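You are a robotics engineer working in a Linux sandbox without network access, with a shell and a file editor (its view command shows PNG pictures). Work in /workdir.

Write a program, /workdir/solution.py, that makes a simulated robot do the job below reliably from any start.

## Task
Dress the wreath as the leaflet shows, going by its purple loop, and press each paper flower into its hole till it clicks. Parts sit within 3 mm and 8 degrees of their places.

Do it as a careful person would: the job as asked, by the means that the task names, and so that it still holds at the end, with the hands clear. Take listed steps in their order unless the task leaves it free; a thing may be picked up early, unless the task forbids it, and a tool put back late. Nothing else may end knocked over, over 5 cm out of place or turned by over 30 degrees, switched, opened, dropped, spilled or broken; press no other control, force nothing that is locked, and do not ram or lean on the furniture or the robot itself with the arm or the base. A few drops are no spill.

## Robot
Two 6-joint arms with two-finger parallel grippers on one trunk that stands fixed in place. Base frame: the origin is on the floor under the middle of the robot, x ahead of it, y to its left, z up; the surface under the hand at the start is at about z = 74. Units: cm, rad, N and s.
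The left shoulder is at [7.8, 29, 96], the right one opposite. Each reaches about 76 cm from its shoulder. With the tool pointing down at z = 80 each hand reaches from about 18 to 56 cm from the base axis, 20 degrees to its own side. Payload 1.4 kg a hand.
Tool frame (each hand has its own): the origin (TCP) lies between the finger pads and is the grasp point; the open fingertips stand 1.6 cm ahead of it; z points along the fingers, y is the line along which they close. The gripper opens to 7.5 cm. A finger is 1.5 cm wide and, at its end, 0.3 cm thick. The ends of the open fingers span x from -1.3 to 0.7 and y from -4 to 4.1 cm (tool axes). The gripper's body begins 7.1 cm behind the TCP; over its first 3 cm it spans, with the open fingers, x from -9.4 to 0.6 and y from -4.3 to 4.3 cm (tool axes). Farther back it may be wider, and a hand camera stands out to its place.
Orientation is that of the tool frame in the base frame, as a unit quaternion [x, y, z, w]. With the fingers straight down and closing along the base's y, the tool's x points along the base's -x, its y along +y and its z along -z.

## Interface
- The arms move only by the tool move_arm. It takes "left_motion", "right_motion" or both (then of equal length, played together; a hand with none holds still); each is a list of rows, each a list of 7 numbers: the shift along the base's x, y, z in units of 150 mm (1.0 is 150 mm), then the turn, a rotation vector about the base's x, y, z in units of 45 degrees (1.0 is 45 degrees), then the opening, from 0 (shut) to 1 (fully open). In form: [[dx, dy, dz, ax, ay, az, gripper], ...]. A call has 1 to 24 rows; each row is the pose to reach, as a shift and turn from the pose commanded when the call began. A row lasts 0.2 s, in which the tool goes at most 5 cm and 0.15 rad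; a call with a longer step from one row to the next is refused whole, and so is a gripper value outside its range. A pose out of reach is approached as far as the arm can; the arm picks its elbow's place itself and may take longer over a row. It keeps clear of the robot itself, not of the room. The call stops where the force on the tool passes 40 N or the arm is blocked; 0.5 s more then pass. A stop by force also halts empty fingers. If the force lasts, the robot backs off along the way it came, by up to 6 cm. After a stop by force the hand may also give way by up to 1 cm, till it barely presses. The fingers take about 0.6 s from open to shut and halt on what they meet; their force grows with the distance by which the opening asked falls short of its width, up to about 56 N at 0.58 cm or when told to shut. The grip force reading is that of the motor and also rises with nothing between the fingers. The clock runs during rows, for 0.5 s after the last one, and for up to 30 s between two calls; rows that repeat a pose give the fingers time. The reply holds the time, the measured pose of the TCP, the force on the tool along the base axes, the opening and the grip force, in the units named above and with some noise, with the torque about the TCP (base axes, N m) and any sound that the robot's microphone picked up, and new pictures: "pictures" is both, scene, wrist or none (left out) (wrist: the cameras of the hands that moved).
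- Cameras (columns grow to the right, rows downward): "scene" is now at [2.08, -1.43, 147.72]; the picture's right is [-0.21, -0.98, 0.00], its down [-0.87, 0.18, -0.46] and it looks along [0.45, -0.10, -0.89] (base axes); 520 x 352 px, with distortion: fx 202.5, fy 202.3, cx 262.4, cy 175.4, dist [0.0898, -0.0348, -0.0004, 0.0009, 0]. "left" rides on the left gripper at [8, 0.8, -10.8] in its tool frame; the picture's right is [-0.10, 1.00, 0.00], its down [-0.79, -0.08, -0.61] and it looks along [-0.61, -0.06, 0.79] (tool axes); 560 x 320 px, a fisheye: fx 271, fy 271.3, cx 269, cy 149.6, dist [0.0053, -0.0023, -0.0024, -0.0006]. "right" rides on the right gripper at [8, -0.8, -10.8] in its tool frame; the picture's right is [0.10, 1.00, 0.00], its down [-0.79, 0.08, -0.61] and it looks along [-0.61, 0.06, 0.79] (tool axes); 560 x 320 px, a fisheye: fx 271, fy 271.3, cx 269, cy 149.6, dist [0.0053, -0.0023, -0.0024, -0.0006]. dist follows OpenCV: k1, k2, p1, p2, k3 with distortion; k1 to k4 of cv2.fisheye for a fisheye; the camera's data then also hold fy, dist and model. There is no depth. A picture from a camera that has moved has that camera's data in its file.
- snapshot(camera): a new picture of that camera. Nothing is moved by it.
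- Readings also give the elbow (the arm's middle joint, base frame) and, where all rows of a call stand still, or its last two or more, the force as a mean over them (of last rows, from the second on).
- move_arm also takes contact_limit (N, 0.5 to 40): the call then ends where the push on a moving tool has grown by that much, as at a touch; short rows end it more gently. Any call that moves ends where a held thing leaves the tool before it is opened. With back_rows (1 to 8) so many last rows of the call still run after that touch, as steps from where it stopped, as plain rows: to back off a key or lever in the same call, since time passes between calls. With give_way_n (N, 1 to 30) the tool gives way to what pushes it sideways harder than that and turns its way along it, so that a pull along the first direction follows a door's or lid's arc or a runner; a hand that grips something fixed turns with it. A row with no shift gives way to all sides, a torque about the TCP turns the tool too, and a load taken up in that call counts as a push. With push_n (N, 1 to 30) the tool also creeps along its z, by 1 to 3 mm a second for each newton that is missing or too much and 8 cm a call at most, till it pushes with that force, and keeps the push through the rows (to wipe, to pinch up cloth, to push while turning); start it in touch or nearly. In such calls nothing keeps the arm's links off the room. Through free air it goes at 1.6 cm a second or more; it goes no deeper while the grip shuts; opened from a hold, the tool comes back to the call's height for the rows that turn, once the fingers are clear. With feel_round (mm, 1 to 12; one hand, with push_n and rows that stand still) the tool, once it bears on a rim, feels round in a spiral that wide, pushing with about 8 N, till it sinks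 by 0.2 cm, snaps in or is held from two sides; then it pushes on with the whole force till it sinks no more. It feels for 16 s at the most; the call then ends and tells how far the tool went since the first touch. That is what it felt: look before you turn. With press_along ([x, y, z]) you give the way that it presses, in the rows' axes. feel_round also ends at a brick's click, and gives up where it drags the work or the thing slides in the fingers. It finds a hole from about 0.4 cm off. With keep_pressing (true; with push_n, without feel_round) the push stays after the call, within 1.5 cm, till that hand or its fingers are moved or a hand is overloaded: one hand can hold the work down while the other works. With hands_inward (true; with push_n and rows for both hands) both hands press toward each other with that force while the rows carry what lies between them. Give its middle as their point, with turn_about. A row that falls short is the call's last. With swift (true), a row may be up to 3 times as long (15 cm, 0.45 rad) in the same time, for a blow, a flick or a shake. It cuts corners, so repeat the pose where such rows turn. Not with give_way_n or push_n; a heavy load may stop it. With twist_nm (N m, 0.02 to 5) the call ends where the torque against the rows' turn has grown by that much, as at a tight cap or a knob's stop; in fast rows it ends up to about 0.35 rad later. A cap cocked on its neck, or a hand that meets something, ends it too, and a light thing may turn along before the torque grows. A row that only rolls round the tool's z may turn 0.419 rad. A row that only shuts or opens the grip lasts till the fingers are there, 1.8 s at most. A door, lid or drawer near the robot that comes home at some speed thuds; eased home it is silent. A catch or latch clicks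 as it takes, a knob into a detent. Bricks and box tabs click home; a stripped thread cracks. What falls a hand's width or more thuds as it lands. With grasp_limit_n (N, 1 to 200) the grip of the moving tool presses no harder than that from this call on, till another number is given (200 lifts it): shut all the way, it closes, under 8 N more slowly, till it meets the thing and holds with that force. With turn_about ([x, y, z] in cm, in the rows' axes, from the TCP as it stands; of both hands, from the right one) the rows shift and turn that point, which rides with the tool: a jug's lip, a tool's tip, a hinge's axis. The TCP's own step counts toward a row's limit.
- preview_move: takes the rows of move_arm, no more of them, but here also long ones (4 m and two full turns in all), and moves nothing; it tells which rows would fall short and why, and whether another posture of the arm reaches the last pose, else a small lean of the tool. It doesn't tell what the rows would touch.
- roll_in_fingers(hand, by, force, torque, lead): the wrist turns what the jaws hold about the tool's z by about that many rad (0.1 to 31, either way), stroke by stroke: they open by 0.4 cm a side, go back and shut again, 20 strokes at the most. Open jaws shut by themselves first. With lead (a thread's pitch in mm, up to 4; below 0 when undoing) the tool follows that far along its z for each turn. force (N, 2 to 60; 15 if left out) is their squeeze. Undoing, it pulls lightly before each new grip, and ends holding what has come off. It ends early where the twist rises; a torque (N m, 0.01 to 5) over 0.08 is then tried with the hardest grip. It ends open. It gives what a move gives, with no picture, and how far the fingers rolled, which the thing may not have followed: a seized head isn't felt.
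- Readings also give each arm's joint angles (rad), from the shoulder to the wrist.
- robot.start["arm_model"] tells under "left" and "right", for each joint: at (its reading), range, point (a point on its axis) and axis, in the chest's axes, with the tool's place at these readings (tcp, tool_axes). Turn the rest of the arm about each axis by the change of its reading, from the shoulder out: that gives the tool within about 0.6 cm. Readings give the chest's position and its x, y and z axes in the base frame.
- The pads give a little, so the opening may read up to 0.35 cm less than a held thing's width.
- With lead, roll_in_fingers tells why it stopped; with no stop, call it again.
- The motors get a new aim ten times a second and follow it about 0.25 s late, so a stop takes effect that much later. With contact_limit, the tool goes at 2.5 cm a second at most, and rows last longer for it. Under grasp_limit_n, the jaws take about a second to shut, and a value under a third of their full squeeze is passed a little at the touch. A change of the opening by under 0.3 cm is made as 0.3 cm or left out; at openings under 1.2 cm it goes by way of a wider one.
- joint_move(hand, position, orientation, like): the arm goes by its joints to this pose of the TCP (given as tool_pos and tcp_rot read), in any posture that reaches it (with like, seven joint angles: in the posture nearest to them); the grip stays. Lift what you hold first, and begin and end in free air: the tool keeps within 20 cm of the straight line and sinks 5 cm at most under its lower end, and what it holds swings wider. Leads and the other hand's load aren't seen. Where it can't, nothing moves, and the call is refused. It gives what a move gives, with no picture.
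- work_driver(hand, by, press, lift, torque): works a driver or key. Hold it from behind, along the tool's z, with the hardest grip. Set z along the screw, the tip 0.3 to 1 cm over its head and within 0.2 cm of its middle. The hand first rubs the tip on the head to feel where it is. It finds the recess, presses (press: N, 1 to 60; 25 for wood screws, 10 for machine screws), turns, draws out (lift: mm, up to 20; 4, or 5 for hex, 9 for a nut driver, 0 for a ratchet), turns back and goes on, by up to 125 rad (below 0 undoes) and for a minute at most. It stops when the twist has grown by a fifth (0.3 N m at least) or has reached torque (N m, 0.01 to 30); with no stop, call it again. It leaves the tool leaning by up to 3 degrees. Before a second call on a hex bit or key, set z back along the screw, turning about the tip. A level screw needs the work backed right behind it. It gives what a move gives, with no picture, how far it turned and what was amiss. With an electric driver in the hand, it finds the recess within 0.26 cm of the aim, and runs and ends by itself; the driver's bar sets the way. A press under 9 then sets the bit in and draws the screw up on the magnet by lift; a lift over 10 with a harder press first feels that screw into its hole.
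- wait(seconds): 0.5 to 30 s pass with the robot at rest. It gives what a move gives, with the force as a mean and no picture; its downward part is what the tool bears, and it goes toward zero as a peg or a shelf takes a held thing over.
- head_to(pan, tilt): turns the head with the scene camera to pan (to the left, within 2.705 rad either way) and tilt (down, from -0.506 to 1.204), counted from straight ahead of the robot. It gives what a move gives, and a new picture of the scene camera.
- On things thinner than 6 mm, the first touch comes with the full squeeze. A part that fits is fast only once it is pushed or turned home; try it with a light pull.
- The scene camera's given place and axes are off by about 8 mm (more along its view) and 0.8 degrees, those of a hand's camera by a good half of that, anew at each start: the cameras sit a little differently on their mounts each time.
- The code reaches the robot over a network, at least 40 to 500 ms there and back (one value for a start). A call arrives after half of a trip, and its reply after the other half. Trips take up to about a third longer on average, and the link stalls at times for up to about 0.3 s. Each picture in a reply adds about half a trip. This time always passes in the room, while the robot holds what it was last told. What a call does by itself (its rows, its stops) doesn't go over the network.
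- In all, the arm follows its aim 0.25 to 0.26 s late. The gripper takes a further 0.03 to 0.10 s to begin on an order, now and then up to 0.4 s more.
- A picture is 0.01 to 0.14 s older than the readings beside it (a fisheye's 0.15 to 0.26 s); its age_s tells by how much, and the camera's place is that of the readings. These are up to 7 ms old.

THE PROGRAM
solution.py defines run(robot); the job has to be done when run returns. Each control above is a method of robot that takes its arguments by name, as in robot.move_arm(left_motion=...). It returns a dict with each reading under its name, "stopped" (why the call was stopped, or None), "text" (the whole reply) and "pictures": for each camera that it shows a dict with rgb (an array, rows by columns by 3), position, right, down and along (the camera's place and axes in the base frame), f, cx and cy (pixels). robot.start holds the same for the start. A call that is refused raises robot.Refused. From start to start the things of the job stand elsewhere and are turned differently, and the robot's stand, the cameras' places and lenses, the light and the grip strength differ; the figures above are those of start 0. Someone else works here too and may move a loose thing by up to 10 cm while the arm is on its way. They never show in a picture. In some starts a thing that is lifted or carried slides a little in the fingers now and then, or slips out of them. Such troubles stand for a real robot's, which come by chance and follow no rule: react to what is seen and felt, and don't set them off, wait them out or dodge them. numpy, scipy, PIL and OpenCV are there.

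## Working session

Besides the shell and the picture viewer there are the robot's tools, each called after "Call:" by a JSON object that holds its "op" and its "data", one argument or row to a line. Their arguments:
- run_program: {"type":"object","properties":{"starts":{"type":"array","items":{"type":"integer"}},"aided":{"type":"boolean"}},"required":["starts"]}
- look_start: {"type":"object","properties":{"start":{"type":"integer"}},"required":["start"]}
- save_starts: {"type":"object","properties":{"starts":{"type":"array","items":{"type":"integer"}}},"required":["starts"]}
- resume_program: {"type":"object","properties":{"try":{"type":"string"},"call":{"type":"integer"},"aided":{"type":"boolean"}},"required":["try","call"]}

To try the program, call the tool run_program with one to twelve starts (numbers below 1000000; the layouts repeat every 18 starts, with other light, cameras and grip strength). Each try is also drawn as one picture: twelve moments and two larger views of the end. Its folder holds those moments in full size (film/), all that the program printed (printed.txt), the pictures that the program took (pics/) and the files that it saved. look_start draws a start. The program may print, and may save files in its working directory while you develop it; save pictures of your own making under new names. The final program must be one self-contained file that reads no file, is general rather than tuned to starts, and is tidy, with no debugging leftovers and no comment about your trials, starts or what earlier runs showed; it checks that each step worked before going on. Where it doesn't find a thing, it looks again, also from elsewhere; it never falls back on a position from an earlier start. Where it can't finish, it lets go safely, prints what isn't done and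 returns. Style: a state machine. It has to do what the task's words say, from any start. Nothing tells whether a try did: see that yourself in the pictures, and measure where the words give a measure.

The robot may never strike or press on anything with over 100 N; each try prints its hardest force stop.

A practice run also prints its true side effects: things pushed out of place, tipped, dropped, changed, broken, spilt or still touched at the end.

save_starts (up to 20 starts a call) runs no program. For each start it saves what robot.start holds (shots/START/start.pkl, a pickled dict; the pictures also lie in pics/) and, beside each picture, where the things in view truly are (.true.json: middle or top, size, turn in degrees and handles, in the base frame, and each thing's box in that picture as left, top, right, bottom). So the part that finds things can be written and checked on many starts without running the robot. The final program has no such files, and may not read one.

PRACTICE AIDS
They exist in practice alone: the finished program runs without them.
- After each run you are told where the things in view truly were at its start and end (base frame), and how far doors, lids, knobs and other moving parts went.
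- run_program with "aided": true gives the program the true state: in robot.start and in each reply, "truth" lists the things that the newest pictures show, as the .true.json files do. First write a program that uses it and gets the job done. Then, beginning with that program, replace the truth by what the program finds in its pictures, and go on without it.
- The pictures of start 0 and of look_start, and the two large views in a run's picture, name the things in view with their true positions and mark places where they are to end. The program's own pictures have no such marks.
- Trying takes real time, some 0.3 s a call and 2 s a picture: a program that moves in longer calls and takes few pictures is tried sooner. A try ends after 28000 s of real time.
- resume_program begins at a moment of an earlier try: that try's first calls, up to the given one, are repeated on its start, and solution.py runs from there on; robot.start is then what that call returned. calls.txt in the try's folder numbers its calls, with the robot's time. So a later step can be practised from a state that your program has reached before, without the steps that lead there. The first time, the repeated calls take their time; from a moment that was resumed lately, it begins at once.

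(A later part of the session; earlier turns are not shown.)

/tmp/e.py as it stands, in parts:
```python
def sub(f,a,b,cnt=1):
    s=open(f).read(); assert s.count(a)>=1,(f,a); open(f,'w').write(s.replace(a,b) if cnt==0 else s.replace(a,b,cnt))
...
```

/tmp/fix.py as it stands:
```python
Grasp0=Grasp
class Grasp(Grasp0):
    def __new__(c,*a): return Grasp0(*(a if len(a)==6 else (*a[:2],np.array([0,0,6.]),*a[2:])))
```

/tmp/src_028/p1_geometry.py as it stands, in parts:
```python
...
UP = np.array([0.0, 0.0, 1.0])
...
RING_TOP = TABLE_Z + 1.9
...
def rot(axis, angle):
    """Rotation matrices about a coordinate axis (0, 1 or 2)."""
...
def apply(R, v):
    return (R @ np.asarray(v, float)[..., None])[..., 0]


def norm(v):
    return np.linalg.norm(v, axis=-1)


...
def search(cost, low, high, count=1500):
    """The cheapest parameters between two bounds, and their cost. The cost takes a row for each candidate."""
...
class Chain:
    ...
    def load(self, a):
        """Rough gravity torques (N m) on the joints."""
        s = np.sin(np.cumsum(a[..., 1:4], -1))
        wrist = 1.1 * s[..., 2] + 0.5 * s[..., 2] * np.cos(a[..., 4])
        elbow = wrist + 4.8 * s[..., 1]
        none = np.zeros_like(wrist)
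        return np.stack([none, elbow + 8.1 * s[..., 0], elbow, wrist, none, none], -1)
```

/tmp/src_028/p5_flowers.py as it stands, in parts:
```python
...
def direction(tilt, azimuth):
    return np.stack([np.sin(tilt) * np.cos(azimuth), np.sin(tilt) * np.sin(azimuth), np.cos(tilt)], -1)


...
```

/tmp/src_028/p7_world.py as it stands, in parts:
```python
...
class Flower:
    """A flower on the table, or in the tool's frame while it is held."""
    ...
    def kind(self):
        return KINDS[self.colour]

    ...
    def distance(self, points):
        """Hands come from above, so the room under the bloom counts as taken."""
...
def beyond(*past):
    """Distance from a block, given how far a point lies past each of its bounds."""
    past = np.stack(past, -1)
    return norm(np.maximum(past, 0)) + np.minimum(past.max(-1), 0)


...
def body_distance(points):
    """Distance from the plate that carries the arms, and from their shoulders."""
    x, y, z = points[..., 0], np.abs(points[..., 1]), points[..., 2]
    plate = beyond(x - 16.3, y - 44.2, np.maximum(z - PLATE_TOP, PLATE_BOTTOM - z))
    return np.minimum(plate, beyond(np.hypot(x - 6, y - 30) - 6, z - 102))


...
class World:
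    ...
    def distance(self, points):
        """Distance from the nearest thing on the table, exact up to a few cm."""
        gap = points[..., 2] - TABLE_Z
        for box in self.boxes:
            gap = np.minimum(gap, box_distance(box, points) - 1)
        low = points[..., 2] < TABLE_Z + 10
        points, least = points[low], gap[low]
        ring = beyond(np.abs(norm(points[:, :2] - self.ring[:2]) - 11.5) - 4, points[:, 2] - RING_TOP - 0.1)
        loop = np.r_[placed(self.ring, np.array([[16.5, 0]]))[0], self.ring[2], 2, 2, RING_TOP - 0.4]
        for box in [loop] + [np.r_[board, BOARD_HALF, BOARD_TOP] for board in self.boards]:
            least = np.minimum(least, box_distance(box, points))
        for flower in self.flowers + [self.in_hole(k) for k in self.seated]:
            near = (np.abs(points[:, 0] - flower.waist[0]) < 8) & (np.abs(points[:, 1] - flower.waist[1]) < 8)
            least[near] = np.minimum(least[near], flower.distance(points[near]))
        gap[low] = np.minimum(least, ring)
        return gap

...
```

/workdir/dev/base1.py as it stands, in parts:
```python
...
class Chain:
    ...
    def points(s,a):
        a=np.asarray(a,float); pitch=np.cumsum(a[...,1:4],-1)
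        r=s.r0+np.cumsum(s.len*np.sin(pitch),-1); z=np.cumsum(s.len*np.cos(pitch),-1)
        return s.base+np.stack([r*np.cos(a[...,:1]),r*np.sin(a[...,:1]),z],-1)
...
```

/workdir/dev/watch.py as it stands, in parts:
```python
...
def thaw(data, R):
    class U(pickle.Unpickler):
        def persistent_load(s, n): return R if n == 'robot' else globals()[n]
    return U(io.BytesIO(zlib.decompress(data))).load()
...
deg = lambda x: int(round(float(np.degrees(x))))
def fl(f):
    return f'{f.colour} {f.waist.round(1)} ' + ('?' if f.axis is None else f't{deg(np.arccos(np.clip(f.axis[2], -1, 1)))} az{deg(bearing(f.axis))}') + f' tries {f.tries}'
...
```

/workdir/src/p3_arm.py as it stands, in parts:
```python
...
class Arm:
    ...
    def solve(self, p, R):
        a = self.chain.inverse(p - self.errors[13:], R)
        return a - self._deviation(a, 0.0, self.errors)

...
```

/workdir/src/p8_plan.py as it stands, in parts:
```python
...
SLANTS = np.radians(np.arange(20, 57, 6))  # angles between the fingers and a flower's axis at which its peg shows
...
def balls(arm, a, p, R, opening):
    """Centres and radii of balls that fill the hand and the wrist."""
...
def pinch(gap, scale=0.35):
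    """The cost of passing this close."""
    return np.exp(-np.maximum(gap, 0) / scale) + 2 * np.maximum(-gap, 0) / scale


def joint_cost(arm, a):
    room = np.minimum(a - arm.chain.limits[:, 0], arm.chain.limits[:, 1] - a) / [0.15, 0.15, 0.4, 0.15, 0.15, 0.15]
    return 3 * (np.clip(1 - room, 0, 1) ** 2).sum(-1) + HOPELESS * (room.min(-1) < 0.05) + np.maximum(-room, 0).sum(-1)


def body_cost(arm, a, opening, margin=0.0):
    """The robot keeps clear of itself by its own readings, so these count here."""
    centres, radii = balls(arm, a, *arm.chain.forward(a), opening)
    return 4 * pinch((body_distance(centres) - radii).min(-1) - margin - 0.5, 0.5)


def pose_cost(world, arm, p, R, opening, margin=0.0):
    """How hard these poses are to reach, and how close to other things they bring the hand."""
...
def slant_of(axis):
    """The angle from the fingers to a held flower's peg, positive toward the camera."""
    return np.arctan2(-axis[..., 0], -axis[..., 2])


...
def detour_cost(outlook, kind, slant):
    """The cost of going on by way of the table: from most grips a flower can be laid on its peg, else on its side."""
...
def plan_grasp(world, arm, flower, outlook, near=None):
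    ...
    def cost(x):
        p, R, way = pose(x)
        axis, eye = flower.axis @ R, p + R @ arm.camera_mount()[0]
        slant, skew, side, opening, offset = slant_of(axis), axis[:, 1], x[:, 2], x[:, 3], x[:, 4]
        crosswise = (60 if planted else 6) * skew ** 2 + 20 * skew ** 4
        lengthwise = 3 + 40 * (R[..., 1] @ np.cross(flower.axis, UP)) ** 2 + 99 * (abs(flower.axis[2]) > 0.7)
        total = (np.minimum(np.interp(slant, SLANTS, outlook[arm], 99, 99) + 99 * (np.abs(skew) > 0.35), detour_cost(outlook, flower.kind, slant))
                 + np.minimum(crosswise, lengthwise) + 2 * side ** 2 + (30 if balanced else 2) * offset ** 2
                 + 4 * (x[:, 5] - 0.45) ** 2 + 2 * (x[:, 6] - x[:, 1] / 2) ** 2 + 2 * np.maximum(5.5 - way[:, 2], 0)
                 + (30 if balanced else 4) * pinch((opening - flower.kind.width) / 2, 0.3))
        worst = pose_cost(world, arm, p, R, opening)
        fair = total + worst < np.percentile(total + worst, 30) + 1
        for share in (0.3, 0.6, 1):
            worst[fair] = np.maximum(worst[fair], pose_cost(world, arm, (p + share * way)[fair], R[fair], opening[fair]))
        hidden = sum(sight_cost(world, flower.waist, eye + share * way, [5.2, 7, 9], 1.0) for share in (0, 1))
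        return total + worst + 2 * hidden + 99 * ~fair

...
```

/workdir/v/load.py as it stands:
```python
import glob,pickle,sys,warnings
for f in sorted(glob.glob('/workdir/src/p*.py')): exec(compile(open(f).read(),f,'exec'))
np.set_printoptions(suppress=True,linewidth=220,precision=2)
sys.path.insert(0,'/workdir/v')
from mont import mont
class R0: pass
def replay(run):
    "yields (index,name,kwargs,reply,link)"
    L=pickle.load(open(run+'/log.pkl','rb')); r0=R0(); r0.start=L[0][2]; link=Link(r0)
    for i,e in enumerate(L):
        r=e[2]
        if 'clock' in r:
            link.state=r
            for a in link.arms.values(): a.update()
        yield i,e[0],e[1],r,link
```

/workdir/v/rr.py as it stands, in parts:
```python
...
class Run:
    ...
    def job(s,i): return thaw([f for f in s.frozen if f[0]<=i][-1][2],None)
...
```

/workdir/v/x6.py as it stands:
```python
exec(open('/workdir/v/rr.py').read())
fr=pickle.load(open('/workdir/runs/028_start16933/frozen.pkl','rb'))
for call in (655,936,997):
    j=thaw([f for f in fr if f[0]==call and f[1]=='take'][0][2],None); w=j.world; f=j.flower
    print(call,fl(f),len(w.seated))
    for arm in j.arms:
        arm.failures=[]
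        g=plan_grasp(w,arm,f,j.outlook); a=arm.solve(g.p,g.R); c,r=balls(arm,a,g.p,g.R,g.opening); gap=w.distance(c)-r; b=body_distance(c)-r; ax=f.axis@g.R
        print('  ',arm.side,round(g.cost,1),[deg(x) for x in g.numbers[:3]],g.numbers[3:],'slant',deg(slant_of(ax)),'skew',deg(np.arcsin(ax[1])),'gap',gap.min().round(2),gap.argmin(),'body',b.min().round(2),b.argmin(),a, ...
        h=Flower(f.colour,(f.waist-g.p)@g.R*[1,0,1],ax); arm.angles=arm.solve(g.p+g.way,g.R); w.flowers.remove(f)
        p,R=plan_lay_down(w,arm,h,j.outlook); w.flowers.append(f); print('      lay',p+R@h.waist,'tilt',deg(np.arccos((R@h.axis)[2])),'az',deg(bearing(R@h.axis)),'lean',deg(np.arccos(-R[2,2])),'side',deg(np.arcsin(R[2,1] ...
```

```bash
cd /workdir; sed -n 455,484p runs/028_start16933/notes.txt | cut -c1-220; cat > v/x9.py <<'E'
exec(open('/workdir/v/rr.py').read())
fr=pickle.load(open('/workdir/runs/'+sys.argv[1]+'/frozen.pkl','rb'))
call=int(sys.argv[2])
j=thaw([f for f in fr if f[0]==call and f[1]=='take'][0][2],None); w=j.world; f=j.flower
print(call,fl(f),len(w.seated),[fl(x) for x in w.flowers if norm(x.waist-f.waist)<22])
for arm in j.arms:
    arm.failures=[]
    for lean in (-10,-15,-20,-25,-30,-35,-40):
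        def pose(x):
            R = rot(2, x[..., 0]) @ rot(0, x[..., 1]) @ rot(1, np.pi - np.radians(lean)+0*x[...,0])
            return f.waist - apply(R[..., 1:], x[..., 3:5]) + 0.15 * R[..., 0], R
        def cost(x):
            p,R=pose(x); return pose_cost(w,arm,p,R,x[:,2])+40*(R[...,1]@np.cross(f.axis,UP))**2+2*x[:,1]**2+2*x[:,3]**2+4*(x[:,4]-.45)**2+4*pinch((x[:,2]-3.8)/2,.3)
        x,v=search(cost,[-1,-.7,4.3,-.6,.2],[1,.7,7.5,.6,1.3],3000); p,R=pose(x)
        a=arm.solve(p,R); c,r=balls(arm,a,p,R,x[2]); gap=w.distance(c)-r; b=body_distance(c)-r; ax=f.axis@R
        print('  ',arm.side,lean,round(v,1),[deg(t) for t in x[:2]],x[2:],'slant',deg(slant_of(ax)),'skew',deg(np.arcsin(ax[1])),'gap',gap[:36].min().round(2),gap[:36].argmin(),'palm',gap[36:].min().round(2),36+gap[36:].argmin(),'body',b.min().round(2),b.argmin(),'bc',body_cost(arm,a,x[2]).round(1),'jc',joint_cost(arm,a).round(1),a,'detour',detour_cost(j.outlook,f.kind,slant_of(ax)).round(1))
E
python3 v/x9.py 028_start16933 655;  python3 v/x9.py 030_start31 68
```

```text
655:    fit t 56 [17.68 -8.89 76.27] slip [-0.   -0.01  0.01] like 1.0
655:    locate True 2 red [17.5 -9.  76.1] t63 az86 tries 1.5 centre [ 17.4 -10.1  75.5] truth rose  [17.9, -9.5, 75.2] t63
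655: PLAN clock 1470.5 left red [17.5 -9.  76.1] t63 az86 tries 1.5 hole 14 cpu 374
655:    grasp left cost 17.18 head/lean/side [-16, -33, -29] [ 5.11 -0.24  1.02 -0.09] slant -45 skew 33 gap 0.1 1
655:    grasp right cost 18.8 head/lean/side [-21, -34, -27] [ 5.05 -0.24  0.98 -0.03] slant -52 skew 33 gap 0.16 1
655: TAKE clock 1470.5 left red [17.5 -9.  76.1] t63 az86 tries 1.5 hole 14 cpu 383
658:    fit t 55 [17.49 -8.96 76.14] slip [-0.04  0.    0.01] like 1.0
658:    locate True 3 red [17.4 -9.  76. ] t63 az84 tries 1.5 centre [ 17.3 -10.2  75.4] truth rose  [17.9, -9.5, 75.2] t63
658:    grasp left cost 17.52 head/lean/side [-16, -33, -33] [ 4.79  0.27  0.96 -0.06] slant -43 skew 30 gap 0.14 1
661:    fit t 59 [17.56 -8.9  76.3 ] slip [ 0.01 -0.03  0.02] like 0.99
661:    locate True 4 red [17.5 -9.1 76.1] t63 az84 tries 1.5 centre [ 17.4 -10.2  75.5] truth rose  [17.9, -9.5, 75.2] t63
661:    lastlook True kin [ 0.1  -0.08  0.82] seen [-0.08 -0.06 -0.13] waist [-0.13  0.14  1.65] clear 1.0 elbow 1.11
664:    fit t 59 [17.52 -8.93 76.27] slip [-0.02 -0.05  0.03] like 0.99
664:    locate True 4 red [17.5 -9.1 76.1] t63 az84 tries 1.5 centre [ 17.4 -10.2  75.5] truth rose  [17.9, -9.5, 75.2] t63
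664:    lastlook True kin [0.1  0.23 0.49] seen [ 0.02 -0.04  0.05] waist [-0.03  0.47  1.5 ] clear 0.96 elbow 1.11
667:    descend failed [ 0.37 -0.03  0.42] [7.7, -0.9, 11.0]
668: SURVEY clock 1517.7 left red [17.5 -9.1 76.1] ? tries 2.5 hole 14 cpu 393
671:    seated 10 missing 0 ring [39.28  7.   -0.02] boards [ 33.96  32.9   -0.16  36.95 -21.6   -0.01]
671: INSPECT clock 1524.0 left red [17.5 -9.1 76.1] ? tries 2.5 hole 14 cpu 395
678:    fit t 60 [16.97 -8.9  76.23] slip [-0.04  0.02  0.  ] like 1.01
678:    locate True 2 red [16.8 -9.  76.1] t63 az99 tries 2.75 centre [ 17.  -10.1  75.5] truth rose  [17.4, -9.6, 75.2] t63
678: PLAN clock 1543.6 left red [16.8 -9.  76.1] t63 az99 tries 2.75 hole 14 cpu 400
678:    grasp left cost 22.09 head/lean/side [-9, -40, -18] [4.79 0.12 1.1  0.04] slant -62 skew 42 gap 0.02 44
678:    grasp right cost 23.38 head/lean/side [-5, -40, -17] [ 5.07 -0.05  1.1  -0.04] slant -58 skew 44 gap -0.0 44
678: TAKE clock 1543.6 left red [16.8 -9.  76.1] t63 az99 tries 2.75 hole 14 cpu 408
681:    fit t 58 [16.95 -8.97 76.25] slip [-0.01 -0.02  0.01] like 1.01
681:    locate True 3 red [16.8 -9.1 76. ] t63 az99 tries 2.75 centre [ 17.  -10.2  75.4] truth rose  [17.4, -9.6, 75.2] t63
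681:    grasp left cost 21.45 head/lean/side [-11, -40, -18] [ 5.04  0.02  1.16 -0.13] slant -64 skew 41 gap -0.01 44
684:    descend failed [1.43 0.1  2.02] [7.3, -1.1, 12.5]
685: SURVEY clock 1572.1 left red [16.8 -9.1 76. ] ? tries 3.75 hole 14 cpu 414
655 red [17.5 -9.  76.1] t63 az86 tries 1.5 10 ['red [17.5 -9.  76.1] t63 az86 tries 1.5']
   left -10 4.3 [0, -2] [ 7.49 -0.17  0.72] slant -1 skew 61 gap 0.44 19 palm 3.92 37 body 0.66 47 bc 3.3 jc 0.0 [-1.13  0.84  1.3   1.02  0.16 -1.13] detour 11.0
   left -15 3.0 [0, 1] [7.5  0.02 0.85] slant -7 skew 64 gap 0.46 19 palm 3.96 44 body 1.06 7 bc 1.9 jc 0.0 [-1.11  0.93  1.15  1.17  0.21 -1.09] detour 10.3
   left -20 1.9 [0, 2] [7.5  0.16 0.65] slant -12 skew 64 gap 0.45 19 palm 3.04 44 body 1.28 7 bc 1.1 jc 0.0 [-1.09  1.    1.07  1.24  0.28 -1.06] detour 9.7
   left -25 1.4 [-1, 1] [7.5  0.14 0.46] slant -17 skew 64 gap 0.4 19 palm 1.98 44 body 1.5 7 bc 0.7 jc 0.0 [-1.07  1.05  1.01  1.3   0.35 -1.01] detour 9.1
   left -30 1.2 [-2, 3] [7.5  0.23 0.52] slant -25 skew 66 gap 0.46 19 palm 1.4 44 body 1.69 7 bc 0.5 jc 0.0 [-1.05  1.16  0.84  1.46  0.39 -0.96] detour 8.3
   left -35 1.1 [-3, 5] [7.5  0.19 0.55] slant -32 skew 68 gap 0.41 19 palm 0.74 44 body 1.9 25 bc 0.4 jc 0.0 [-1.04  1.27  0.68  1.6   0.44 -0.9 ] detour 7.8
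   left -40 1.5 [-5, 0] [7.45 0.27 0.47] slant -41 skew 63 gap 0.64 19 palm 0.28 44 body 1.74 25 bc 0.5 jc 0.0 [-1.02  1.32  0.63  1.63  0.53 -0.8 ] detour 7.2
   right -10 9.8 [0, -2] [6.81 0.25 0.68] slant -1 skew 61 gap 0.46 19 palm 3.87 37 body 0.63 47 bc 8.8 jc 0.0 [ 0.83  0.43  2.07  0.76 -0.17  0.82] detour 11.0
   right -15 4.7 [0, -4] [6.88 0.08 0.57] slant -6 skew 59 gap 0.41 19 palm 3.4 44 body 0.79 47 bc 3.8 jc 0.0 [ 0.81  0.51  1.98  0.85 -0.21  0.79] detour 10.3
   right -20 3.1 [0, -4] [7.46 0.26 0.35] slant -12 skew 59 gap 0.64 19 palm 2.42 44 body 1.27 25 bc 2.3 jc 0.0 [ 0.78  0.58  1.93  0.9  -0.26  0.74] detour 9.7
   right -25 2.2 [-3, 1] [7.5  0.16 0.5 ] slant -22 skew 64 gap 0.45 19 palm 2.06 44 body 1.39 25 bc 1.7 jc 0.0 [ 0.71  0.61  1.93  0.9  -0.37  0.7 ] detour 8.6
   right -30 1.7 [-4, 3] [7.5  0.28 0.5 ] slant -29 skew 66 gap 0.53 19 palm 1.46 44 body 1.6 25 bc 1.1 jc 0.0 [ 0.66  0.66  1.9   0.94 -0.44  0.64] detour 8.0
   right -35 1.4 [-4, 5] [7.5  0.25 0.53] slant -35 skew 68 gap 0.47 19 palm 0.86 44 body 1.85 25 bc 0.6 jc 0.0 [ 0.63  0.73  1.85  0.99 -0.5   0.57] detour 7.6
   right -40 1.6 [-5, 5] [7.5  0.3  0.58] slant -41 skew 68 gap 0.55 19 palm 0.4 44 body 1.96 25 bc 0.5 jc 0.0 [ 0.6   0.8   1.78  1.08 -0.54  0.52] detour 7.2
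68 red [17.6 -9.  76. ] t63 az84 tries 0.25 0 ['white [ 31.  -13.8  76.8] ? tries 50', 'yellow [ 20.5 -18.2  76.8] ? tries 50', 'red [17.6 -9.  76. ] t63 az84 tries 0.25']
   left -10 4.1 [-1, -1] [7.01 0.14 0.94] slant 0 skew 61 gap 0.65 19 palm 2.38 42 body 0.76 47 bc 2.5 jc 0.0 [-1.14  0.85  1.26  1.05  0.15 -1.12] detour 11.1
   left -15 3.3 [-3, -1] [7.5  0.05 0.91] slant -8 skew 62 gap 0.64 19 palm 1.46 42 body 1.01 25 bc 2.1 jc 0.0 [-1.11  0.92  1.17  1.14  0.22 -1.05] detour 10.0
   left -20 2.1 [-3, -1] [7.5  0.01 0.63] slant -14 skew 62 gap 0.43 19 palm 0.47 42 body 1.25 25 bc 1.2 jc 0.0 [-1.08  0.98  1.11  1.19  0.29 -1.01] detour 9.3
   left -25 2.6 [2, -8] [ 7.29 -0.03  0.64] slant -12 skew 54 gap 0.5 1 palm 0.06 42 body 1.52 25 bc 0.8 jc 0.0 [-1.03  0.92  1.27  1.02  0.43 -1.03] detour 9.6
   left -30 4.2 [-11, -4] [ 6.8  -0.    0.44] slant -38 skew 59 gap 0.43 19 palm -0.18 42 body 1.13 25 bc 1.4 jc 0.0 [-1.05  1.16  0.85  1.42  0.41 -0.78] detour 7.2
   left -35 5.8 [-9, -3] [6.69 0.   0.27] slant -40 skew 59 gap 0.34 21 palm -0.63 42 body 1.43 25 bc 0.8 jc 0.0 [-1.04  1.23  0.76  1.5   0.48 -0.77] detour 7.1
   left -40 8.1 [-6, -9] [6.09 0.14 0.4 ] slant -40 skew 54 gap 0.42 1 palm -1.06 42 body 1.54 25 bc 0.7 jc 0.0 [-1.    1.23  0.82  1.45  0.6  -0.71] detour 7.1
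   right -10 8.0 [0, -2] [ 7.32 -0.11  0.79] slant 2 skew 60 gap 0.57 19 palm 2.39 42 body 0.6 47 bc 6.7 jc 0.0 [ 0.84  0.44  2.04  0.78 -0.16  0.83] detour 11.3
   right -15 4.1 [0, -3] [6.84 0.02 0.64] slant -4 skew 59 gap 0.42 19 palm 1.41 42 body 0.77 47 bc 3.0 jc 0.0 [ 0.81  0.51  1.98  0.85 -0.21  0.79] detour 10.6
   right -20 3.0 [-1, -1] [ 7.5  -0.02  0.56] slant -11 skew 61 gap 0.4 19 palm 0.41 42 body 1.35 25 bc 2.0 jc 0.0 [ 0.76  0.56  1.95  0.87 -0.29  0.75] detour 9.6
   right -25 3.5 [4, -6] [ 7.08 -0.16  0.63] slant -9 skew 55 gap 0.58 19 palm 0.06 42 body 1.63 25 bc 1.4 jc 0.0 [ 0.78  0.68  1.8   1.04 -0.27  0.7 ] detour 9.8
   right -30 4.8 [7, -11] [ 7.29 -0.2   0.87] slant -12 skew 50 gap 0.5 1 palm 0.0 42 body 1.8 49 bc 0.9 jc 0.0 [ 0.8   0.79  1.66  1.2  -0.26  0.68] detour 9.5
   right -35 6.3 [-8, -1] [7.26 0.08 0.27] slant -39 skew 62 gap 0.4 21 palm -0.69 42 body 1.56 25 bc 1.1 jc 0.0 [ 0.64  0.74  1.83  1.01 -0.47  0.68] detour 7.1
   right -40 8.8 [-6, -6] [6.5  0.12 0.34] slant -40 skew 57 gap 0.5 1 palm -1.01 42 body 1.59 25 bc 1.2 jc 0.0 [ 0.65  0.85  1.69  1.18 -0.45  0.67] detour 7.1
```

```bash
cd /workdir; cat > v/x10.py <<'E'
exec(open('/workdir/v/rr.py').read())
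for run in sys.argv[1:]:
    r=Run(run)
    notes=open(f'/workdir/runs/{run}/notes.txt').read().split('\n')
    side=None
    for l in notes:
        if ' TAKE ' in l: side=l.split()[4]; ok='red [1' in l
        if ('descend failed' in l) and ok:
            i=int(l.split(':')[0]); j=r.job(i); arm=j.link.arms[side]; w=j.world
            a=r.meta[i][side][0]; o=r.meta[i][side][2]
            if abs(r.L[i][2].get(side+'_wrist_torque',r.L[i-1][2].get(side+'_wrist_torque'))[1])<.7: continue
            p,M=arm.pose(a); c,rad=balls(arm,a,p,M,o)
            white=Flower('white',np.array([31,-13.5,75.9]),direction(np.radians(101),np.radians(135)))
            w.flowers=[]; g=w.distance(c)-rad; gw=white.distance(c)-rad
            print(run[4:],i,side[0],'tcp',p.round(1),'fixed',g.min().round(2),g.argmin(),c[g.argmin()].round(1),'white',gw.min().round(2),gw.argmin(),'white in tool',((white.waist-p)@M).round(1),'motor',c[-2].round(1),c[-1].round(1),'lag',((a-r.job(i).link.arms[side].command)*0).sum(), r.L[i][2].get(side+'_wrist_torque'))
E
python3 v/x10.py 030_start13 030_start31 030_start49 030_start85 030_start103 030_start16933
```

```text
start13 75 l tcp [18.8 -9.  78.2] fixed 0.83 44 [29.8 -6.8 77.9] white 0.87 42 white in tool [-11.9  -2.1  -5.2] motor [ 34.6 -13.6  87.5] [ 32.9 -11.1  96.2] lag 0.0 None
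start13 92 l tcp [19.3 -9.2 78.8] fixed 0.7 44 [30.2 -6.8 77.9] white 1.74 43 white in tool [-12.2  -1.3  -3.6] motor [ 35.4 -10.8  88.6] [32.8 -7.1 96.6] lag 0.0 None
start31 94 l tcp [18.6 -8.7 78.2] fixed 0.76 44 [29.6 -6.5 78. ] white 2.09 43 white in tool [-12.7  -1.7  -4.1] motor [ 34.  -11.3  88.8] [31.6 -7.6 96.9] lag 0.0 None
start31 111 l tcp [18.2 -8.8 77.8] fixed 0.91 44 [29.3 -7.  77.8] white 0.78 42 white in tool [-12.1  -2.1  -6.3] motor [ 33.6 -15.   86.8] [ 32.3 -13.   95.7] lag 0.0 None
start31 129 l tcp [18.5 -8.6 77.7] fixed 0.69 44 [29.6 -6.8 77.8] white 1.64 43 white in tool [-12.5  -1.6  -4.9] motor [ 33.8 -12.6  88.2] [31.7 -9.4 96.6] lag 0.0 None
start31 180 r tcp [17.7 -6.7 77.3] fixed 0.25 44 [28.2 -2.8 77.6] white 1.59 42 white in tool [-10.9  -7.   -7.6] motor [34.8 -5.5 85.3] [33.6 -6.5 94.4] lag 0.0 None
start49 73 l tcp [18.7 -8.7 77.8] fixed 0.72 44 [29.7 -6.9 77.9] white 0.63 42 white in tool [-11.9  -2.2  -5.7] motor [ 34.  -14.5  87.1] [ 32.6 -12.3  96. ] lag 0.0 None
start49 91 l tcp [19.2 -9.1 78.7] fixed 0.66 44 [30.2 -6.7 78. ] white 1.65 43 white in tool [-12.1  -1.7  -3.9] motor [ 35.2 -11.5  88.5] [32.9 -8.2 96.7] lag 0.0 None
start49 108 l tcp [18.5 -9.  78. ] fixed 0.9 44 [29.6 -7.3 77.8] white 0.86 42 white in tool [-11.9  -1.7  -6. ] motor [ 34.1 -14.9  86.9] [ 32.8 -12.8  95.8] lag 0.0 None
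start85 75 l tcp [18.5 -8.8 77.7] fixed 0.96 44 [29.5 -6.9 77.9] white 1.04 42 white in tool [-12.2  -2.   -5.5] motor [ 33.6 -14.1  87.6] [ 32.  -11.5  96.3] lag 0.0 None
start85 92 l tcp [19.3 -9.2 78. ] fixed 0.67 44 [30.3 -7.3 77.6] white 1.26 43 white in tool [-12.   -0.9  -4. ] motor [ 34.9 -11.5  88.4] [32.3 -7.7 96.4] lag 0.0 None
start103 74 l tcp [18.4 -9.  77.6] fixed 1.07 44 [29.4 -7.  78. ] white 0.92 42 white in tool [-12.1  -2.   -5.6] motor [ 33.5 -14.6  87.4] [ 31.9 -12.1  96.1] lag 0.0 None
start103 92 l tcp [18.6 -9.1 78.5] fixed 0.95 44 [29.5 -6.7 78. ] white 1.95 43 white in tool [-12.7  -1.5  -4.1] motor [ 34.3 -11.4  88.6] [31.8 -7.9 96.8] lag 0.0 None
start103 109 l tcp [18.3 -8.9 77.9] fixed 1.09 44 [29.4 -7.5 77.8] white 0.99 43 white in tool [-12.1  -1.5  -6.1] motor [ 33.8 -15.   86.8] [ 32.5 -12.9  95.7] lag 0.0 None
start103 150 l tcp [19.4 -9.5 79.2] fixed 0.56 44 [28.4 -3.  78. ] white 0.68 42 white in tool [-9.7 -6.9 -4.6] motor [36.2 -9.6 86.5] [34.3 -7.2 95.2] lag 0.0 None
start103 167 l tcp [19.1 -9.  79.5] fixed 0.51 44 [27.7 -1.9 77.9] white 2.1 42 white in tool [-9.9 -7.9 -3.5] motor [35.5 -7.5 87.3] [33.  -4.2 95.6] lag 0.0 None
start103 193 r tcp [17.1 -8.3 78.5] fixed -0.53 44 [27.5 -4.7 76.9] white 0.96 42 white in tool [-11.8  -4.9  -8. ] motor [35.1 -6.4 83.5] [35.4 -6.2 92.7] lag 0.0 None
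start16933 75 l tcp [18.3 -8.7 77.6] fixed 1.04 44 [29.4 -6.9 78. ] white 0.97 42 white in tool [-12.2  -2.1  -5.7] motor [ 33.4 -14.5  87.4] [ 31.9 -12.   96.2] lag 0.0 None
start16933 92 l tcp [18.7 -8.5 78.7] fixed 0.68 44 [29.7 -6.4 77.9] white 2.19 43 white in tool [-12.9  -1.6  -4. ] motor [ 34.8 -10.7  88.4] [32.3 -7.2 96.6] lag 0.0 None
start16933 120 r tcp [18.4 -7.4 77.3] fixed 0.08 44 [29.6 -6.5 77.2] white 0.94 42 white in tool [-12.3  -2.3  -6.4] motor [35.2 -7.  85.6] [34.2 -7.8 94.8] lag 0.0 None
```

```bash
cd /workdir; cat > v/x11.py <<'E'
exec(open('/workdir/v/rr.py').read())
D=[]
for run in sys.argv[1:]:
    r=Run(run)
    notes=open(f'/workdir/runs/{run}/notes.txt').read().split('\n')
    side=None
    for l in notes:
        if ' TAKE ' in l: side=l.split()[4]; ok='red [1' in l
        if ('descend failed' in l or 'lastlook' in l) and ok:
            i=int(l.split(':')[0]); j=r.job(i); arm=j.link.arms[side]; w=j.world
            a=r.meta[i][side][0]; o=r.meta[i][side][2]
            T=r.L[i-1][2].get(side+'_wrist_torque')
            p,M=arm.pose(a); D.append((p,M,abs(T[1])>.95,w.ring,side,o,run,i))
pickle.dump(D,open('/tmp/palm.pkl','wb'))
B=[d for d in D if d[2] and d[4]=='left']
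A=np.array([d[1][2] for d in B]); z=np.array([d[0][2] for d in B])
x=np.linalg.lstsq(A,76.4-z,rcond=None)[0]; print(x,(A@x+z-76.4).round(2))
for d in D:
    q=d[0]+d[1]@x; print(d[6][4:],d[7],d[4],d[2],q.round(1),'r',norm(q[:2]-d[3][:2]).round(1),'o',d[5])
E
python3 v/x11.py 030_start13 030_start31 030_start49 030_start85 030_start103 030_start16933
```

```text
[-9.44  4.26 -5.53] [ 0.    0.01 -0.06  0.13 -0.05 -0.08  0.01  0.08 -0.11  0.05 -0.26  0.13  0.14 -0.15  0.05 -0.02  0.1   0.02]
start13 75 left True [30.2 -6.7 76.4] r 16.3 o 5.18
start13 92 left True [30.6 -7.  76.4] r 16.4 o 5.18
start13 109 left False [28.9 -6.6 74.8] r 16.9 o 5.01
start31 74 left True [29.6 -7.2 76.3] r 16.8 o 5.99
start31 77 left False [28.8 -7.1 75.4] r 17.2 o 6.0
start31 94 left True [30.1 -6.7 76.5] r 16.2 o 5.19
start31 111 left True [29.7 -6.7 76.3] r 16.4 o 5.49
start31 129 left True [30.  -6.9 76.3] r 16.3 o 5.0
start31 146 left False [29.6 -9.2 75.1] r 18.6 o 4.5
start31 149 left False [29.7 -9.5 75.1] r 18.8 o 4.5
start31 152 left False [29.6 -9.4 75.1] r 18.7 o 4.5
start31 177 right False [28.5 -3.  76.2] r 14.3 o 7.07
start31 180 right True [28.5 -2.2 76.2] r 13.8 o 7.07
start49 73 left True [30.1 -6.6 76.4] r 16.0 o 5.7
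start49 91 left True [30.5 -6.8 76.5] r 15.9 o 5.28
start49 108 left True [30.  -7.1 76.3] r 16.6 o 5.97
start49 126 left False [ 29.7 -10.2  74.7] r 19.5 o 4.41
start49 129 left False [ 29.6 -10.4  74.7] r 19.7 o 4.41
start85 75 left True [30.  -6.7 76.5] r 16.5 o 5.4
start85 92 left True [30.7 -7.5 76.1] r 16.8 o 5.17
start85 109 left False [30.  -9.4 75.5] r 18.6 o 4.69
start85 113 left False [30.2 -9.4 75.1] r 18.5 o 4.69
start85 130 left False [29.6 -6.7 76.4] r 16.5 o 5.49
start85 133 left False [28.7 -6.8 75.1] r 17.1 o 5.49
start103 74 left True [29.9 -6.8 76.5] r 16.5 o 5.88
start103 92 left True [30.  -6.9 76.5] r 16.5 o 5.29
start103 109 left True [29.8 -7.3 76.3] r 16.9 o 5.18
start103 127 left False [29.8 -9.5 74.9] r 18.9 o 4.59
start103 130 left False [29.7 -9.6 74.8] r 19.0 o 4.59
start103 133 left False [29.6 -9.4 74.9] r 18.9 o 4.59
start103 150 left True [28.4 -2.6 76.5] r 14.1 o 5.99
start103 167 left True [27.7 -1.6 76.4] r 14.0 o 5.51
start103 193 right True [27.6 -4.3 75.3] r 15.3 o 6.85
start16933 75 left True [29.8 -6.7 76.5] r 16.5 o 6.0
start16933 92 left True [30.1 -6.6 76.4] r 16.3 o 4.79
start16933 117 right False [29.3 -6.9 74.8] r 17.0 o 5.7
start16933 120 right True [30.  -6.4 75.7] r 16.1 o 5.66
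start16933 137 left False [29.7 -8.9 74.9] r 18.5 o 4.48
start16933 140 left False [29.5 -9.  74.8] r 18.6 o 4.48
```

```bash
cd /workdir; cp -r src /tmp/src_030; cat > /tmp/p.py <<'E'
exec(open('/tmp/e.py').read())
f='/workdir/src/p7_world.py'
sub(f,'''        ring = beyond(np.abs(norm(points[:, :2] - self.ring[:2]) - 11.5) - 4, points[:, 2] - RING_TOP - 0.1)
''','''        radius, over = norm(points[:, :2] - self.ring[:2]), points[:, 2] - RING_TOP
        ring, leaves = beyond(np.abs(radius - 11.5) - 4, over - 0.1), beyond(np.abs(radius - 15) - 1.4, over - 0.5)
''')
sub(f,"gap[low] = np.minimum(least, ring)","gap[low] = np.min([least, ring, leaves], 0)")
f='/workdir/src/p8_plan.py'
sub(f,'''        crosswise = (60 if planted else 6) * skew ** 2 + 20 * skew ** 4
        lengthwise = 3 + 40 * (R[..., 1] @ np.cross(flower.axis, UP)) ** 2 + 99 * (abs(flower.axis[2]) > 0.7)
        total = (np.minimum(np.interp(slant, SLANTS, outlook[arm], 99, 99) + 99 * (np.abs(skew) > 0.35), detour_cost(outlook, flower.kind, slant))
                 + np.minimum(crosswise, lengthwise) + 2 * side ** 2 + (30 if balanced else 2) * offset ** 2
''','''        direct = np.interp(slant, SLANTS, outlook[arm], 99, 99) + 99 * (np.abs(skew) > 0.35)
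        crosswise = np.minimum(direct, detour_cost(outlook, flower.kind, slant)) + (60 if planted else 6) * skew ** 2 + 20 * skew ** 4
        lengthwise = (detour_cost(outlook, flower.kind, flower.kind.lying) + 3.5
                      + 40 * (R[..., 1] @ np.cross(flower.axis, UP)) ** 2 + 99 * (abs(flower.axis[2]) > 0.7))
        total = (np.minimum(crosswise, lengthwise) + 2 * side ** 2 + (30 if balanced else 2) * offset ** 2
''')
E
python3 /tmp/p.py; cat v/load.py | head -20; python3 v/x6.py; sed -e 's/028_start16933/030_start31/; s/(655,936,997)/(68,140)/' v/x6.py > /tmp/x6b.py; python3 /tmp/x6b.py
```

```text
import glob,pickle,sys,warnings
for f in sorted(glob.glob('/workdir/src/p*.py')): exec(compile(open(f).read(),f,'exec'))
np.set_printoptions(suppress=True,linewidth=220,precision=2)
sys.path.insert(0,'/workdir/v')
from mont import mont
class R0: pass
def replay(run):
    "yields (index,name,kwargs,reply,link)"
    L=pickle.load(open(run+'/log.pkl','rb')); r0=R0(); r0.start=L[0][2]; link=Link(r0)
    for i,e in enumerate(L):
        r=e[2]
        if 'clock' in r:
            link.state=r
            for a in link.arms.values(): a.update()
        yield i,e[0],e[1],r,link
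655 red [17.5 -9.  76.1] t63 az86 tries 1.5 10
   left 14.5 [-8, -38, -6] [ 7.34  0.37  0.42 -0.22] slant -43 skew 57 gap -0.19 44 body 1.21 25 [-1.02  1.25  0.75  1.52  0.54 -0.74] detour 7.1
      lay [29.82 31.17 78.17] tilt 60 az 67 lean 23 side -1 cost [0.26]
   right 14.1 [-8, -40, 7] [ 6.83  0.58  0.82 -0.08] slant -49 skew 70 gap 0.09 44 body 1.91 25 [ 0.56  0.77  1.84  1.02 -0.58  0.52] detour 6.8
      lay [ 29.46 -20.64  78.09] tilt 62 az 54 lean 30 side 9 cost [0.22]
936 red [16.9 -9.1 76. ] t63 az100 tries 6.5 14
   left 21.0 [1, -43, -4] [ 6.98  0.59  0.64 -0.08] slant -57 skew 57 gap -0.79 44 body 1.56 25 [-1.    1.23  0.84  1.45  0.64 -0.84] detour 9.8
      lay [31.5  31.27 78.11] tilt 64 az 88 lean 23 side 0 cost [0.18]
   right 21.6 [-6, -43, 2] [ 6.14  0.58  0.65 -0.16] slant -72 skew 61 gap -0.09 44 body 1.5 25 [ 0.6   0.85  1.75  1.13 -0.54  0.54] detour 9.7
      lay [ 30.87 -20.64  78.13] tilt 65 az 54 lean 29 side 4 cost [0.2]
997 red [17.5 -7.7 75.8] t63 az91 tries 10.5 14
   left 18.3 [-1, -34, 5] [ 6.19 -0.01  1.04 -0.22] slant -38 skew 68 gap 0.01 44 body 1.87 7 [-1.01  1.17  0.87  1.49  0.44 -0.93] detour 10.7
      lay [32.07 33.26 78.12] tilt 64 az 104 lean 29 side 4 cost [0.08]
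   right 18.9 [1, -35, 5] [ 6.66 -0.04  1.08 -0.05] slant -36 skew 68 gap 0.01 44 body 1.81 7 [ 0.69  0.76  1.75  1.05 -0.49  0.54] detour 10.9
      lay [ 28.31 -18.83  78.13] tilt 65 az 44 lean 14 side 5 cost [0.09]
68 red [17.6 -9.  76. ] t63 az84 tries 0.25 0
   left 17.5 [-12, -30, -12] [ 5.34  0.19  0.92 -0.16] slant -37 skew 50 gap -0.01 43 body 1.01 25 [-1.03  1.08  1.    1.27  0.5  -0.71] detour 7.2
      lay [ 29.75 -22.29  78.75] tilt 63 az 6 lean 46 side 25 cost [0.23]
   right 20.7 [-10, -36, -5] [ 6.06  0.17  0.39 -0.16] slant -43 skew 58 gap -0.52 42 body 1.37 25 [ 0.63  0.77  1.8   1.07 -0.46  0.73] detour 6.9
      lay [ 37.92 -20.93  79.19] tilt 62 az 58 lean 45 side 27 cost [0.22]
140 red [17.4 -9.  76. ] t63 az87 tries 5.25 0
   left 18.2 [-12, -34, -5] [ 7.23  0.23  0.35 -0.16] slant -48 skew 57 gap -0.19 43 body 0.97 25 [-1.05  1.21  0.77  1.48  0.47 -0.74] detour 6.7
      lay [27.51 31.2  78.19] tilt 65 az 71 lean 30 side -7 cost [0.38]
   right 21.5 [-8, -37, 4] [ 6.84 -0.03  0.76 -0.28] slant -48 skew 67 gap -0.96 42 body 1.66 25 [ 0.61  0.74  1.84  1.   -0.52  0.61] detour 6.7
      lay [ 36.31 -20.55  78.13] tilt 65 az 32 lean 19 side 5 cost [0.16]
```

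```bash
cd /workdir; grep -h lastlook runs/028*/notes.txt runs/027*/notes.txt 2>/dev/null | sed 's/.*clear \([0-9.]*\).*/\1/' | sort -n | head -20 | tr '\n' ' '; echo; cat src/p2_camera.py; sed -n 60,144p src/p5_flowers.py
```

```text
0.95 0.96 0.97 0.98 0.98 0.98 0.98 0.99 0.99 1.0 1.0 1.0 1.0 1.0 1.0 1.0 1.0 1.0 1.0 1.0 


# ---------------------------------------------------------------- pictures

def balance(rgb):
    """Scale the channels so that the table's wood has one colour in every picture."""
    sample = rgb[::3, ::3].reshape(-1, 3) + 0.5
    red, blue = sample[:, 0] / sample[:, 1], sample[:, 2] / sample[:, 1]
    wood = (red > 1.08) & (red < 1.6) & (blue > 0.48) & (blue < 0.8) & (sample[:, 1] > 40)
    if wood.sum() < 200:
        return rgb.astype(np.float32)
    seen = np.array([np.median(red[wood]), 1, np.median(blue[wood])]) * np.median(sample[wood, 1])
    return (rgb * WOOD / seen).astype(np.float32)


def tints(rgb):
    """How much each pixel belongs to each named colour."""
    rgb = cv2.GaussianBlur(rgb, (0, 0), 0.6)
    total = rgb.sum(-1) + 15
    chroma = (rgb[..., ::2] + 5) / total[..., None]
    off = chroma[..., None, :] - np.array(list(TINTS.values()), np.float32)
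    far = (off * off).sum(-1) + off.sum(-1) ** 2
    share = np.exp((far.min(-1, keepdims=True) - far) / 0.004)
    shares = dict(zip(TINTS, np.moveaxis(share / share.sum(-1, keepdims=True), -1, 0)))
    dark = np.clip((290 - total) / 80, 0, 1)
    straw = np.clip((0.21 - chroma[..., 1]) / 0.025, 0, 1) * np.clip((0.46 - chroma[..., 0]) / 0.02, 0, 1) * (1 - dark)
    wood = shares["wood"] + shares["shaded wood"]
    shares.update(white=shares["white"] * np.clip((total - 130) / 120, 0, 1), pink=shares["pink"] + shares["shaded pink"],
                  yellow=shares["yellow"] + straw * wood, wood=(1 - straw) * wood, calyx=shares["green"] * dark)
    return shares


def sample(image, pixels):
    flat = pixels.reshape(-1, pixels.shape[-2], 2).astype(np.float32)
    return cv2.remap(image, flat, None, cv2.INTER_LINEAR).reshape(pixels.shape[:-1] + image.shape[2:])


class View:
    """A picture with its lens and the best known pose of its camera."""

    def __init__(self, picture, arm=None):
        self.rgb = balance(picture["rgb"])
        self.focal = np.array([picture["f"], picture["fy"]])
        self.centre = np.array([picture["cx"], picture["cy"]])
        self.dist = np.array(picture["dist"])
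        self.fisheye = picture["model"] == "fisheye"
        self.position = np.array(picture["position"], float)
        self.axes = np.array([picture["right"], picture["down"], picture["along"]], float).T
        self.arm = arm
        if arm:
            self.angles, self.heading, self.opening = arm.angles, arm.heading.copy(), arm.opening
            self.place()

    def place(self):
        self.position, self.axes = self.arm.camera(self.angles, self.heading)

    def tints(self):
        return tints(self.rgb)

    def clear(self):
        """1 where the picture shows the room, 0 where the camera's own hand may be."""
        mask = np.ones(self.rgb.shape[:2], np.float32)
        if self.arm:
            place, axes = self.arm.camera_mount()
            for part in hand_parts(self.opening):
                hull = cv2.convexHull(self.pixels((part - place) @ axes).astype(np.int32))
                cv2.fillConvexPoly(mask, hull, 0)
        return cv2.erode(mask, np.ones((7, 7)))

    def _distort(self, xy):
        r2, k = (xy * xy).sum(-1, keepdims=True), self.dist
        if self.fisheye:
            return xy * (1 + r2 * (k[0] + r2 * (k[1] + r2 * (k[2] + r2 * k[3]))))
        return xy * (1 + r2 * (k[0] + r2 * k[1])) + 2 * xy * (xy @ k[[3, 2]])[..., None] + r2 * k[[3, 2]]

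    def pixels(self, v):
        """Pixels of points given in the camera's axes."""
        if self.fisheye:
            r = np.maximum(norm(v[..., :2]), 1e-9)
            xy = v[..., :2] * (np.minimum(np.arctan2(r, v[..., 2]), 1.6) / r)[..., None]
        else:
            xy = np.clip(v[..., :2] / np.maximum(v[..., 2:], 1e-3), -1.5, 1.5)
        return self._distort(xy) * self.focal + self.centre

    def project(self, points):
        return self.pixels((points - self.position) @ self.axes)

    def rays(self, pixels):
        """Unit rays through pixels, in the base frame."""
        seen = (np.asarray(pixels, float) - self.centre) / self.focal
        xy = seen.copy()
        for _ in range(8):
            xy += seen - self._distort(xy)
        r = norm(xy)[..., None]
        v = np.concatenate([xy * np.sinc(r / np.pi), np.cos(r)] if self.fisheye else [xy, np.ones_like(r)], -1)
        return unit(v) @ self.axes.T

    def on_level(self, pixels, z):
        d = self.rays(pixels)
        return self.position + d * (z - self.position[2]) / np.minimum(d[..., 2:], -0.02)

    def inside(self, pixels, margin=0):
        size = np.array(self.rgb.shape[1::-1])
        return ((pixels >= margin) & (pixels < size - 1 - margin)).all(-1)


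def find_eyelets(view):
    """Pixels of the round brass islands in the wreath's green."""
    zoom = 3
    r, g, b = cv2.split(cv2.resize(cv2.GaussianBlur(view.rgb, (0, 0), 0.5), None, fx=zoom, fy=zoom, interpolation=cv2.INTER_CUBIC))
    green = (g - r > 0.05 * (g + r + 10)) & (g > 1.15 * b)
    count, labels, stats, centres = cv2.connectedComponentsWithStats((~green).astype(np.uint8), connectivity=4)
    found = []
    for i in range(1, count):
        x, y, w, h, area = stats[i]
        if not 60 < area < 9000 or min(w, h) < 5 or min(x, y) == 0 or x + w == r.shape[1] or y + h == r.shape[0]:
            continue
        spread = np.sqrt(np.linalg.eigvalsh(np.cov(np.nonzero(labels[y:y + h, x:x + w] == i))))
        pixel = (centres[i] - 1) / zoom
        width = 4 * spread[1] / zoom / view.focal[0] * norm(view.on_level(pixel, RING_TOP) - view.position)
        if area > 0.95 * 4 * np.pi * spread.prod() and 0.75 < width / EYELET_WIDTH < 1.35:
            found.append(pixel)
    return np.array(found).reshape(-1, 2)
    seen, doubts = np.array([g.seen for g in glimpses]), np.repeat([g.doubt for g in glimpses], 2)

    def draw(waist, axis, swell, slips):
        return np.stack([g.draw(waist + slip @ g.across, axis, swell) for g, slip in zip(glimpses, slips.reshape(-1, 2))], -3)

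    def misses(x):
        return np.r_[(draw(x[:3], unit(x[3:6]), x[6], x[7:]) - seen).ravel(),
                     (x[:3] - guess) / 3, 10 * (norm(x[3:6]) - 1), x[6] / 0.3, x[7:] / doubts]

    count = np.arange(150)
    axes = direction(np.arccos(1 - count / 74.5), 2.4 * count)
    costs = ((draw(waist, axes, 0.0, slips) - seen) ** 2).sum((1, 2, 3))
    first = axes[costs.argmin()]
    second = axes[np.argmin(costs + 1e6 * (axes @ first > 0.8))]
    fits = [least_squares(misses, np.r_[waist, axis, 0, slips], max_nfev=12, ftol=1e-3) for axis in (first, second, UP)]
    x = min(fits, key=lambda fit: fit.cost + oddness(fit.x[:3], unit(fit.x[3:6]))).x
    drawn = draw(x[:3], unit(x[3:6]), x[6], x[7:])
    return x[:3], unit(x[3:6]), x[-2:] @ across[-2:], ((drawn * seen).sum((1, 2)) / (drawn ** 2).sum((1, 2))).min()


def outline(pixels, spacing=1.0):
    """Evenly spaced points round a convex hull, with their outward normals."""
    hull = cv2.convexHull(pixels.astype(np.float32))[:, 0]
    hull = np.vstack([hull, hull[:1]])
    run = np.r_[0, np.cumsum(norm(np.diff(hull, axis=0)))]
    at = np.arange(0, run[-1], spacing)
    points = np.c_[np.interp(at, run, hull[:, 0]), np.interp(at, run, hull[:, 1])]
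    along = unit(np.roll(points, -1, 0) - np.roll(points, 1, 0))
    return points, along[:, ::-1] * [1, -1]


def landmarks(view, tip, axis):
    """Pixels of a peg's tip and of the point of its collar's rim that is nearest to the camera."""
    toward = view.position - tip
    rim = tip + COLLAR_PROFILE[0] @ [axis, unit(toward - (toward @ axis) * axis)]
    return view.project(np.array([tip, rim]))


def locate_peg(view, tip, axis, reach=8):
    """The landmarks of a peg near where it is expected, from the edges of collar and peg, and their strength."""
    r, g, b = cv2.split(cv2.GaussianBlur(view.rgb, (0, 0), 0.6))
    image = np.dstack([np.sqrt(r + g + b) / 5, 10 * (g - r) / (g + r + 20), 6 * (g - b) / (g + b + 20)])
    end, rim = landmarks(view, tip, axis)
    up = unit(rim - end)

    def edges(profile):
        points, normals = outline(view.project(lathe(profile, tip, axis)))
        lower = normals @ up < 0.3
        return points[lower], normals[lower]

    def steps(points, normals):
        return sample(image, points + normals) - sample(image, points - normals)

    points, normals = edges(COLLAR_PROFILE)
    shifts = np.stack(grid(*[np.arange(-reach, reach + 0.1, 0.5)] * 2), -1)
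    shift = shifts[np.argmax(np.tanh(steps(points + shifts[:, None], normals)[..., 0]).mean(1) - 0.002 * norm(shifts) ** 2)]
    points, normals = edges(PEG_PROFILE)
    share = np.clip((rim - points) @ up / (norm(rim - end) - 3), 0, 1)[:, None]
    across, swing, along = grid(np.arange(-1.5, 1.6, 0.5), np.arange(-3, 3.1, 0.25), np.arange(-7, 5.1, 0.25))
    side = up[::-1] * [1, -1]
    moved = points + shift + (across[:, None, None] + swing[:, None, None] * share) * side + along[:, None, None] * share * up
    inside = sample(image, moved - 1.5 * normals)[..., 1:]  # a peg has one hue throughout
    strength = (np.tanh(norm(steps(moved, normals))) - 0.6 * np.tanh(norm(inside - inside.mean(1, keepdims=True)))).mean(1)
    best = np.argmax(strength - 0.01 * across ** 2 - 0.002 * swing ** 2 - 0.0005 * along ** 2)
    return np.array([end + (across[best] + swing[best]) * side + along[best] * up, rim]) + shift, strength[best]


def leafiness(view):
    r, g, _ = cv2.split(view.rgb)
    return np.clip(10 * (g - r) / (g + r + 10), 0, 1)


def locate_eyelet(view, hole, tip, axis, reach):
    """The middle of the eyelet near a place, behind a held flower, and how much of its rim shows."""
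    green = leafiness(view)
    image = np.dstack([green, 1 - green])
    for profile in (PEG_PROFILE + [-0.05, 0.06], np.vstack([PEG_PROFILE[2:] + [0, 0.06], COLLAR_PROFILE]), CALYX_PROFILE):
        cv2.fillConvexPoly(image, cv2.convexHull(view.project(lathe(profile, tip, axis)).round().astype(np.int32)), (0, 0))
    spots = lifted(np.stack(grid(*[np.arange(-reach, reach, 0.04)] * 2), -1), 0)
    spots = spots[norm(spots) < reach]
    probes = hole + spots[:, None] + lifted(circle([0.75, 0.53, 0.15], 24), 0)
    around, rim, middle = np.split(sample(image, view.project(probes)), 3, axis=1)
    fit = (around[..., 0] * rim[..., 1]).mean(1) * (1 - middle[..., 0].mean(1))
    best = np.argmax(fit - 0.1 * (norm(spots) / reach) ** 2)
    return hole + spots[best], fit[best]
```

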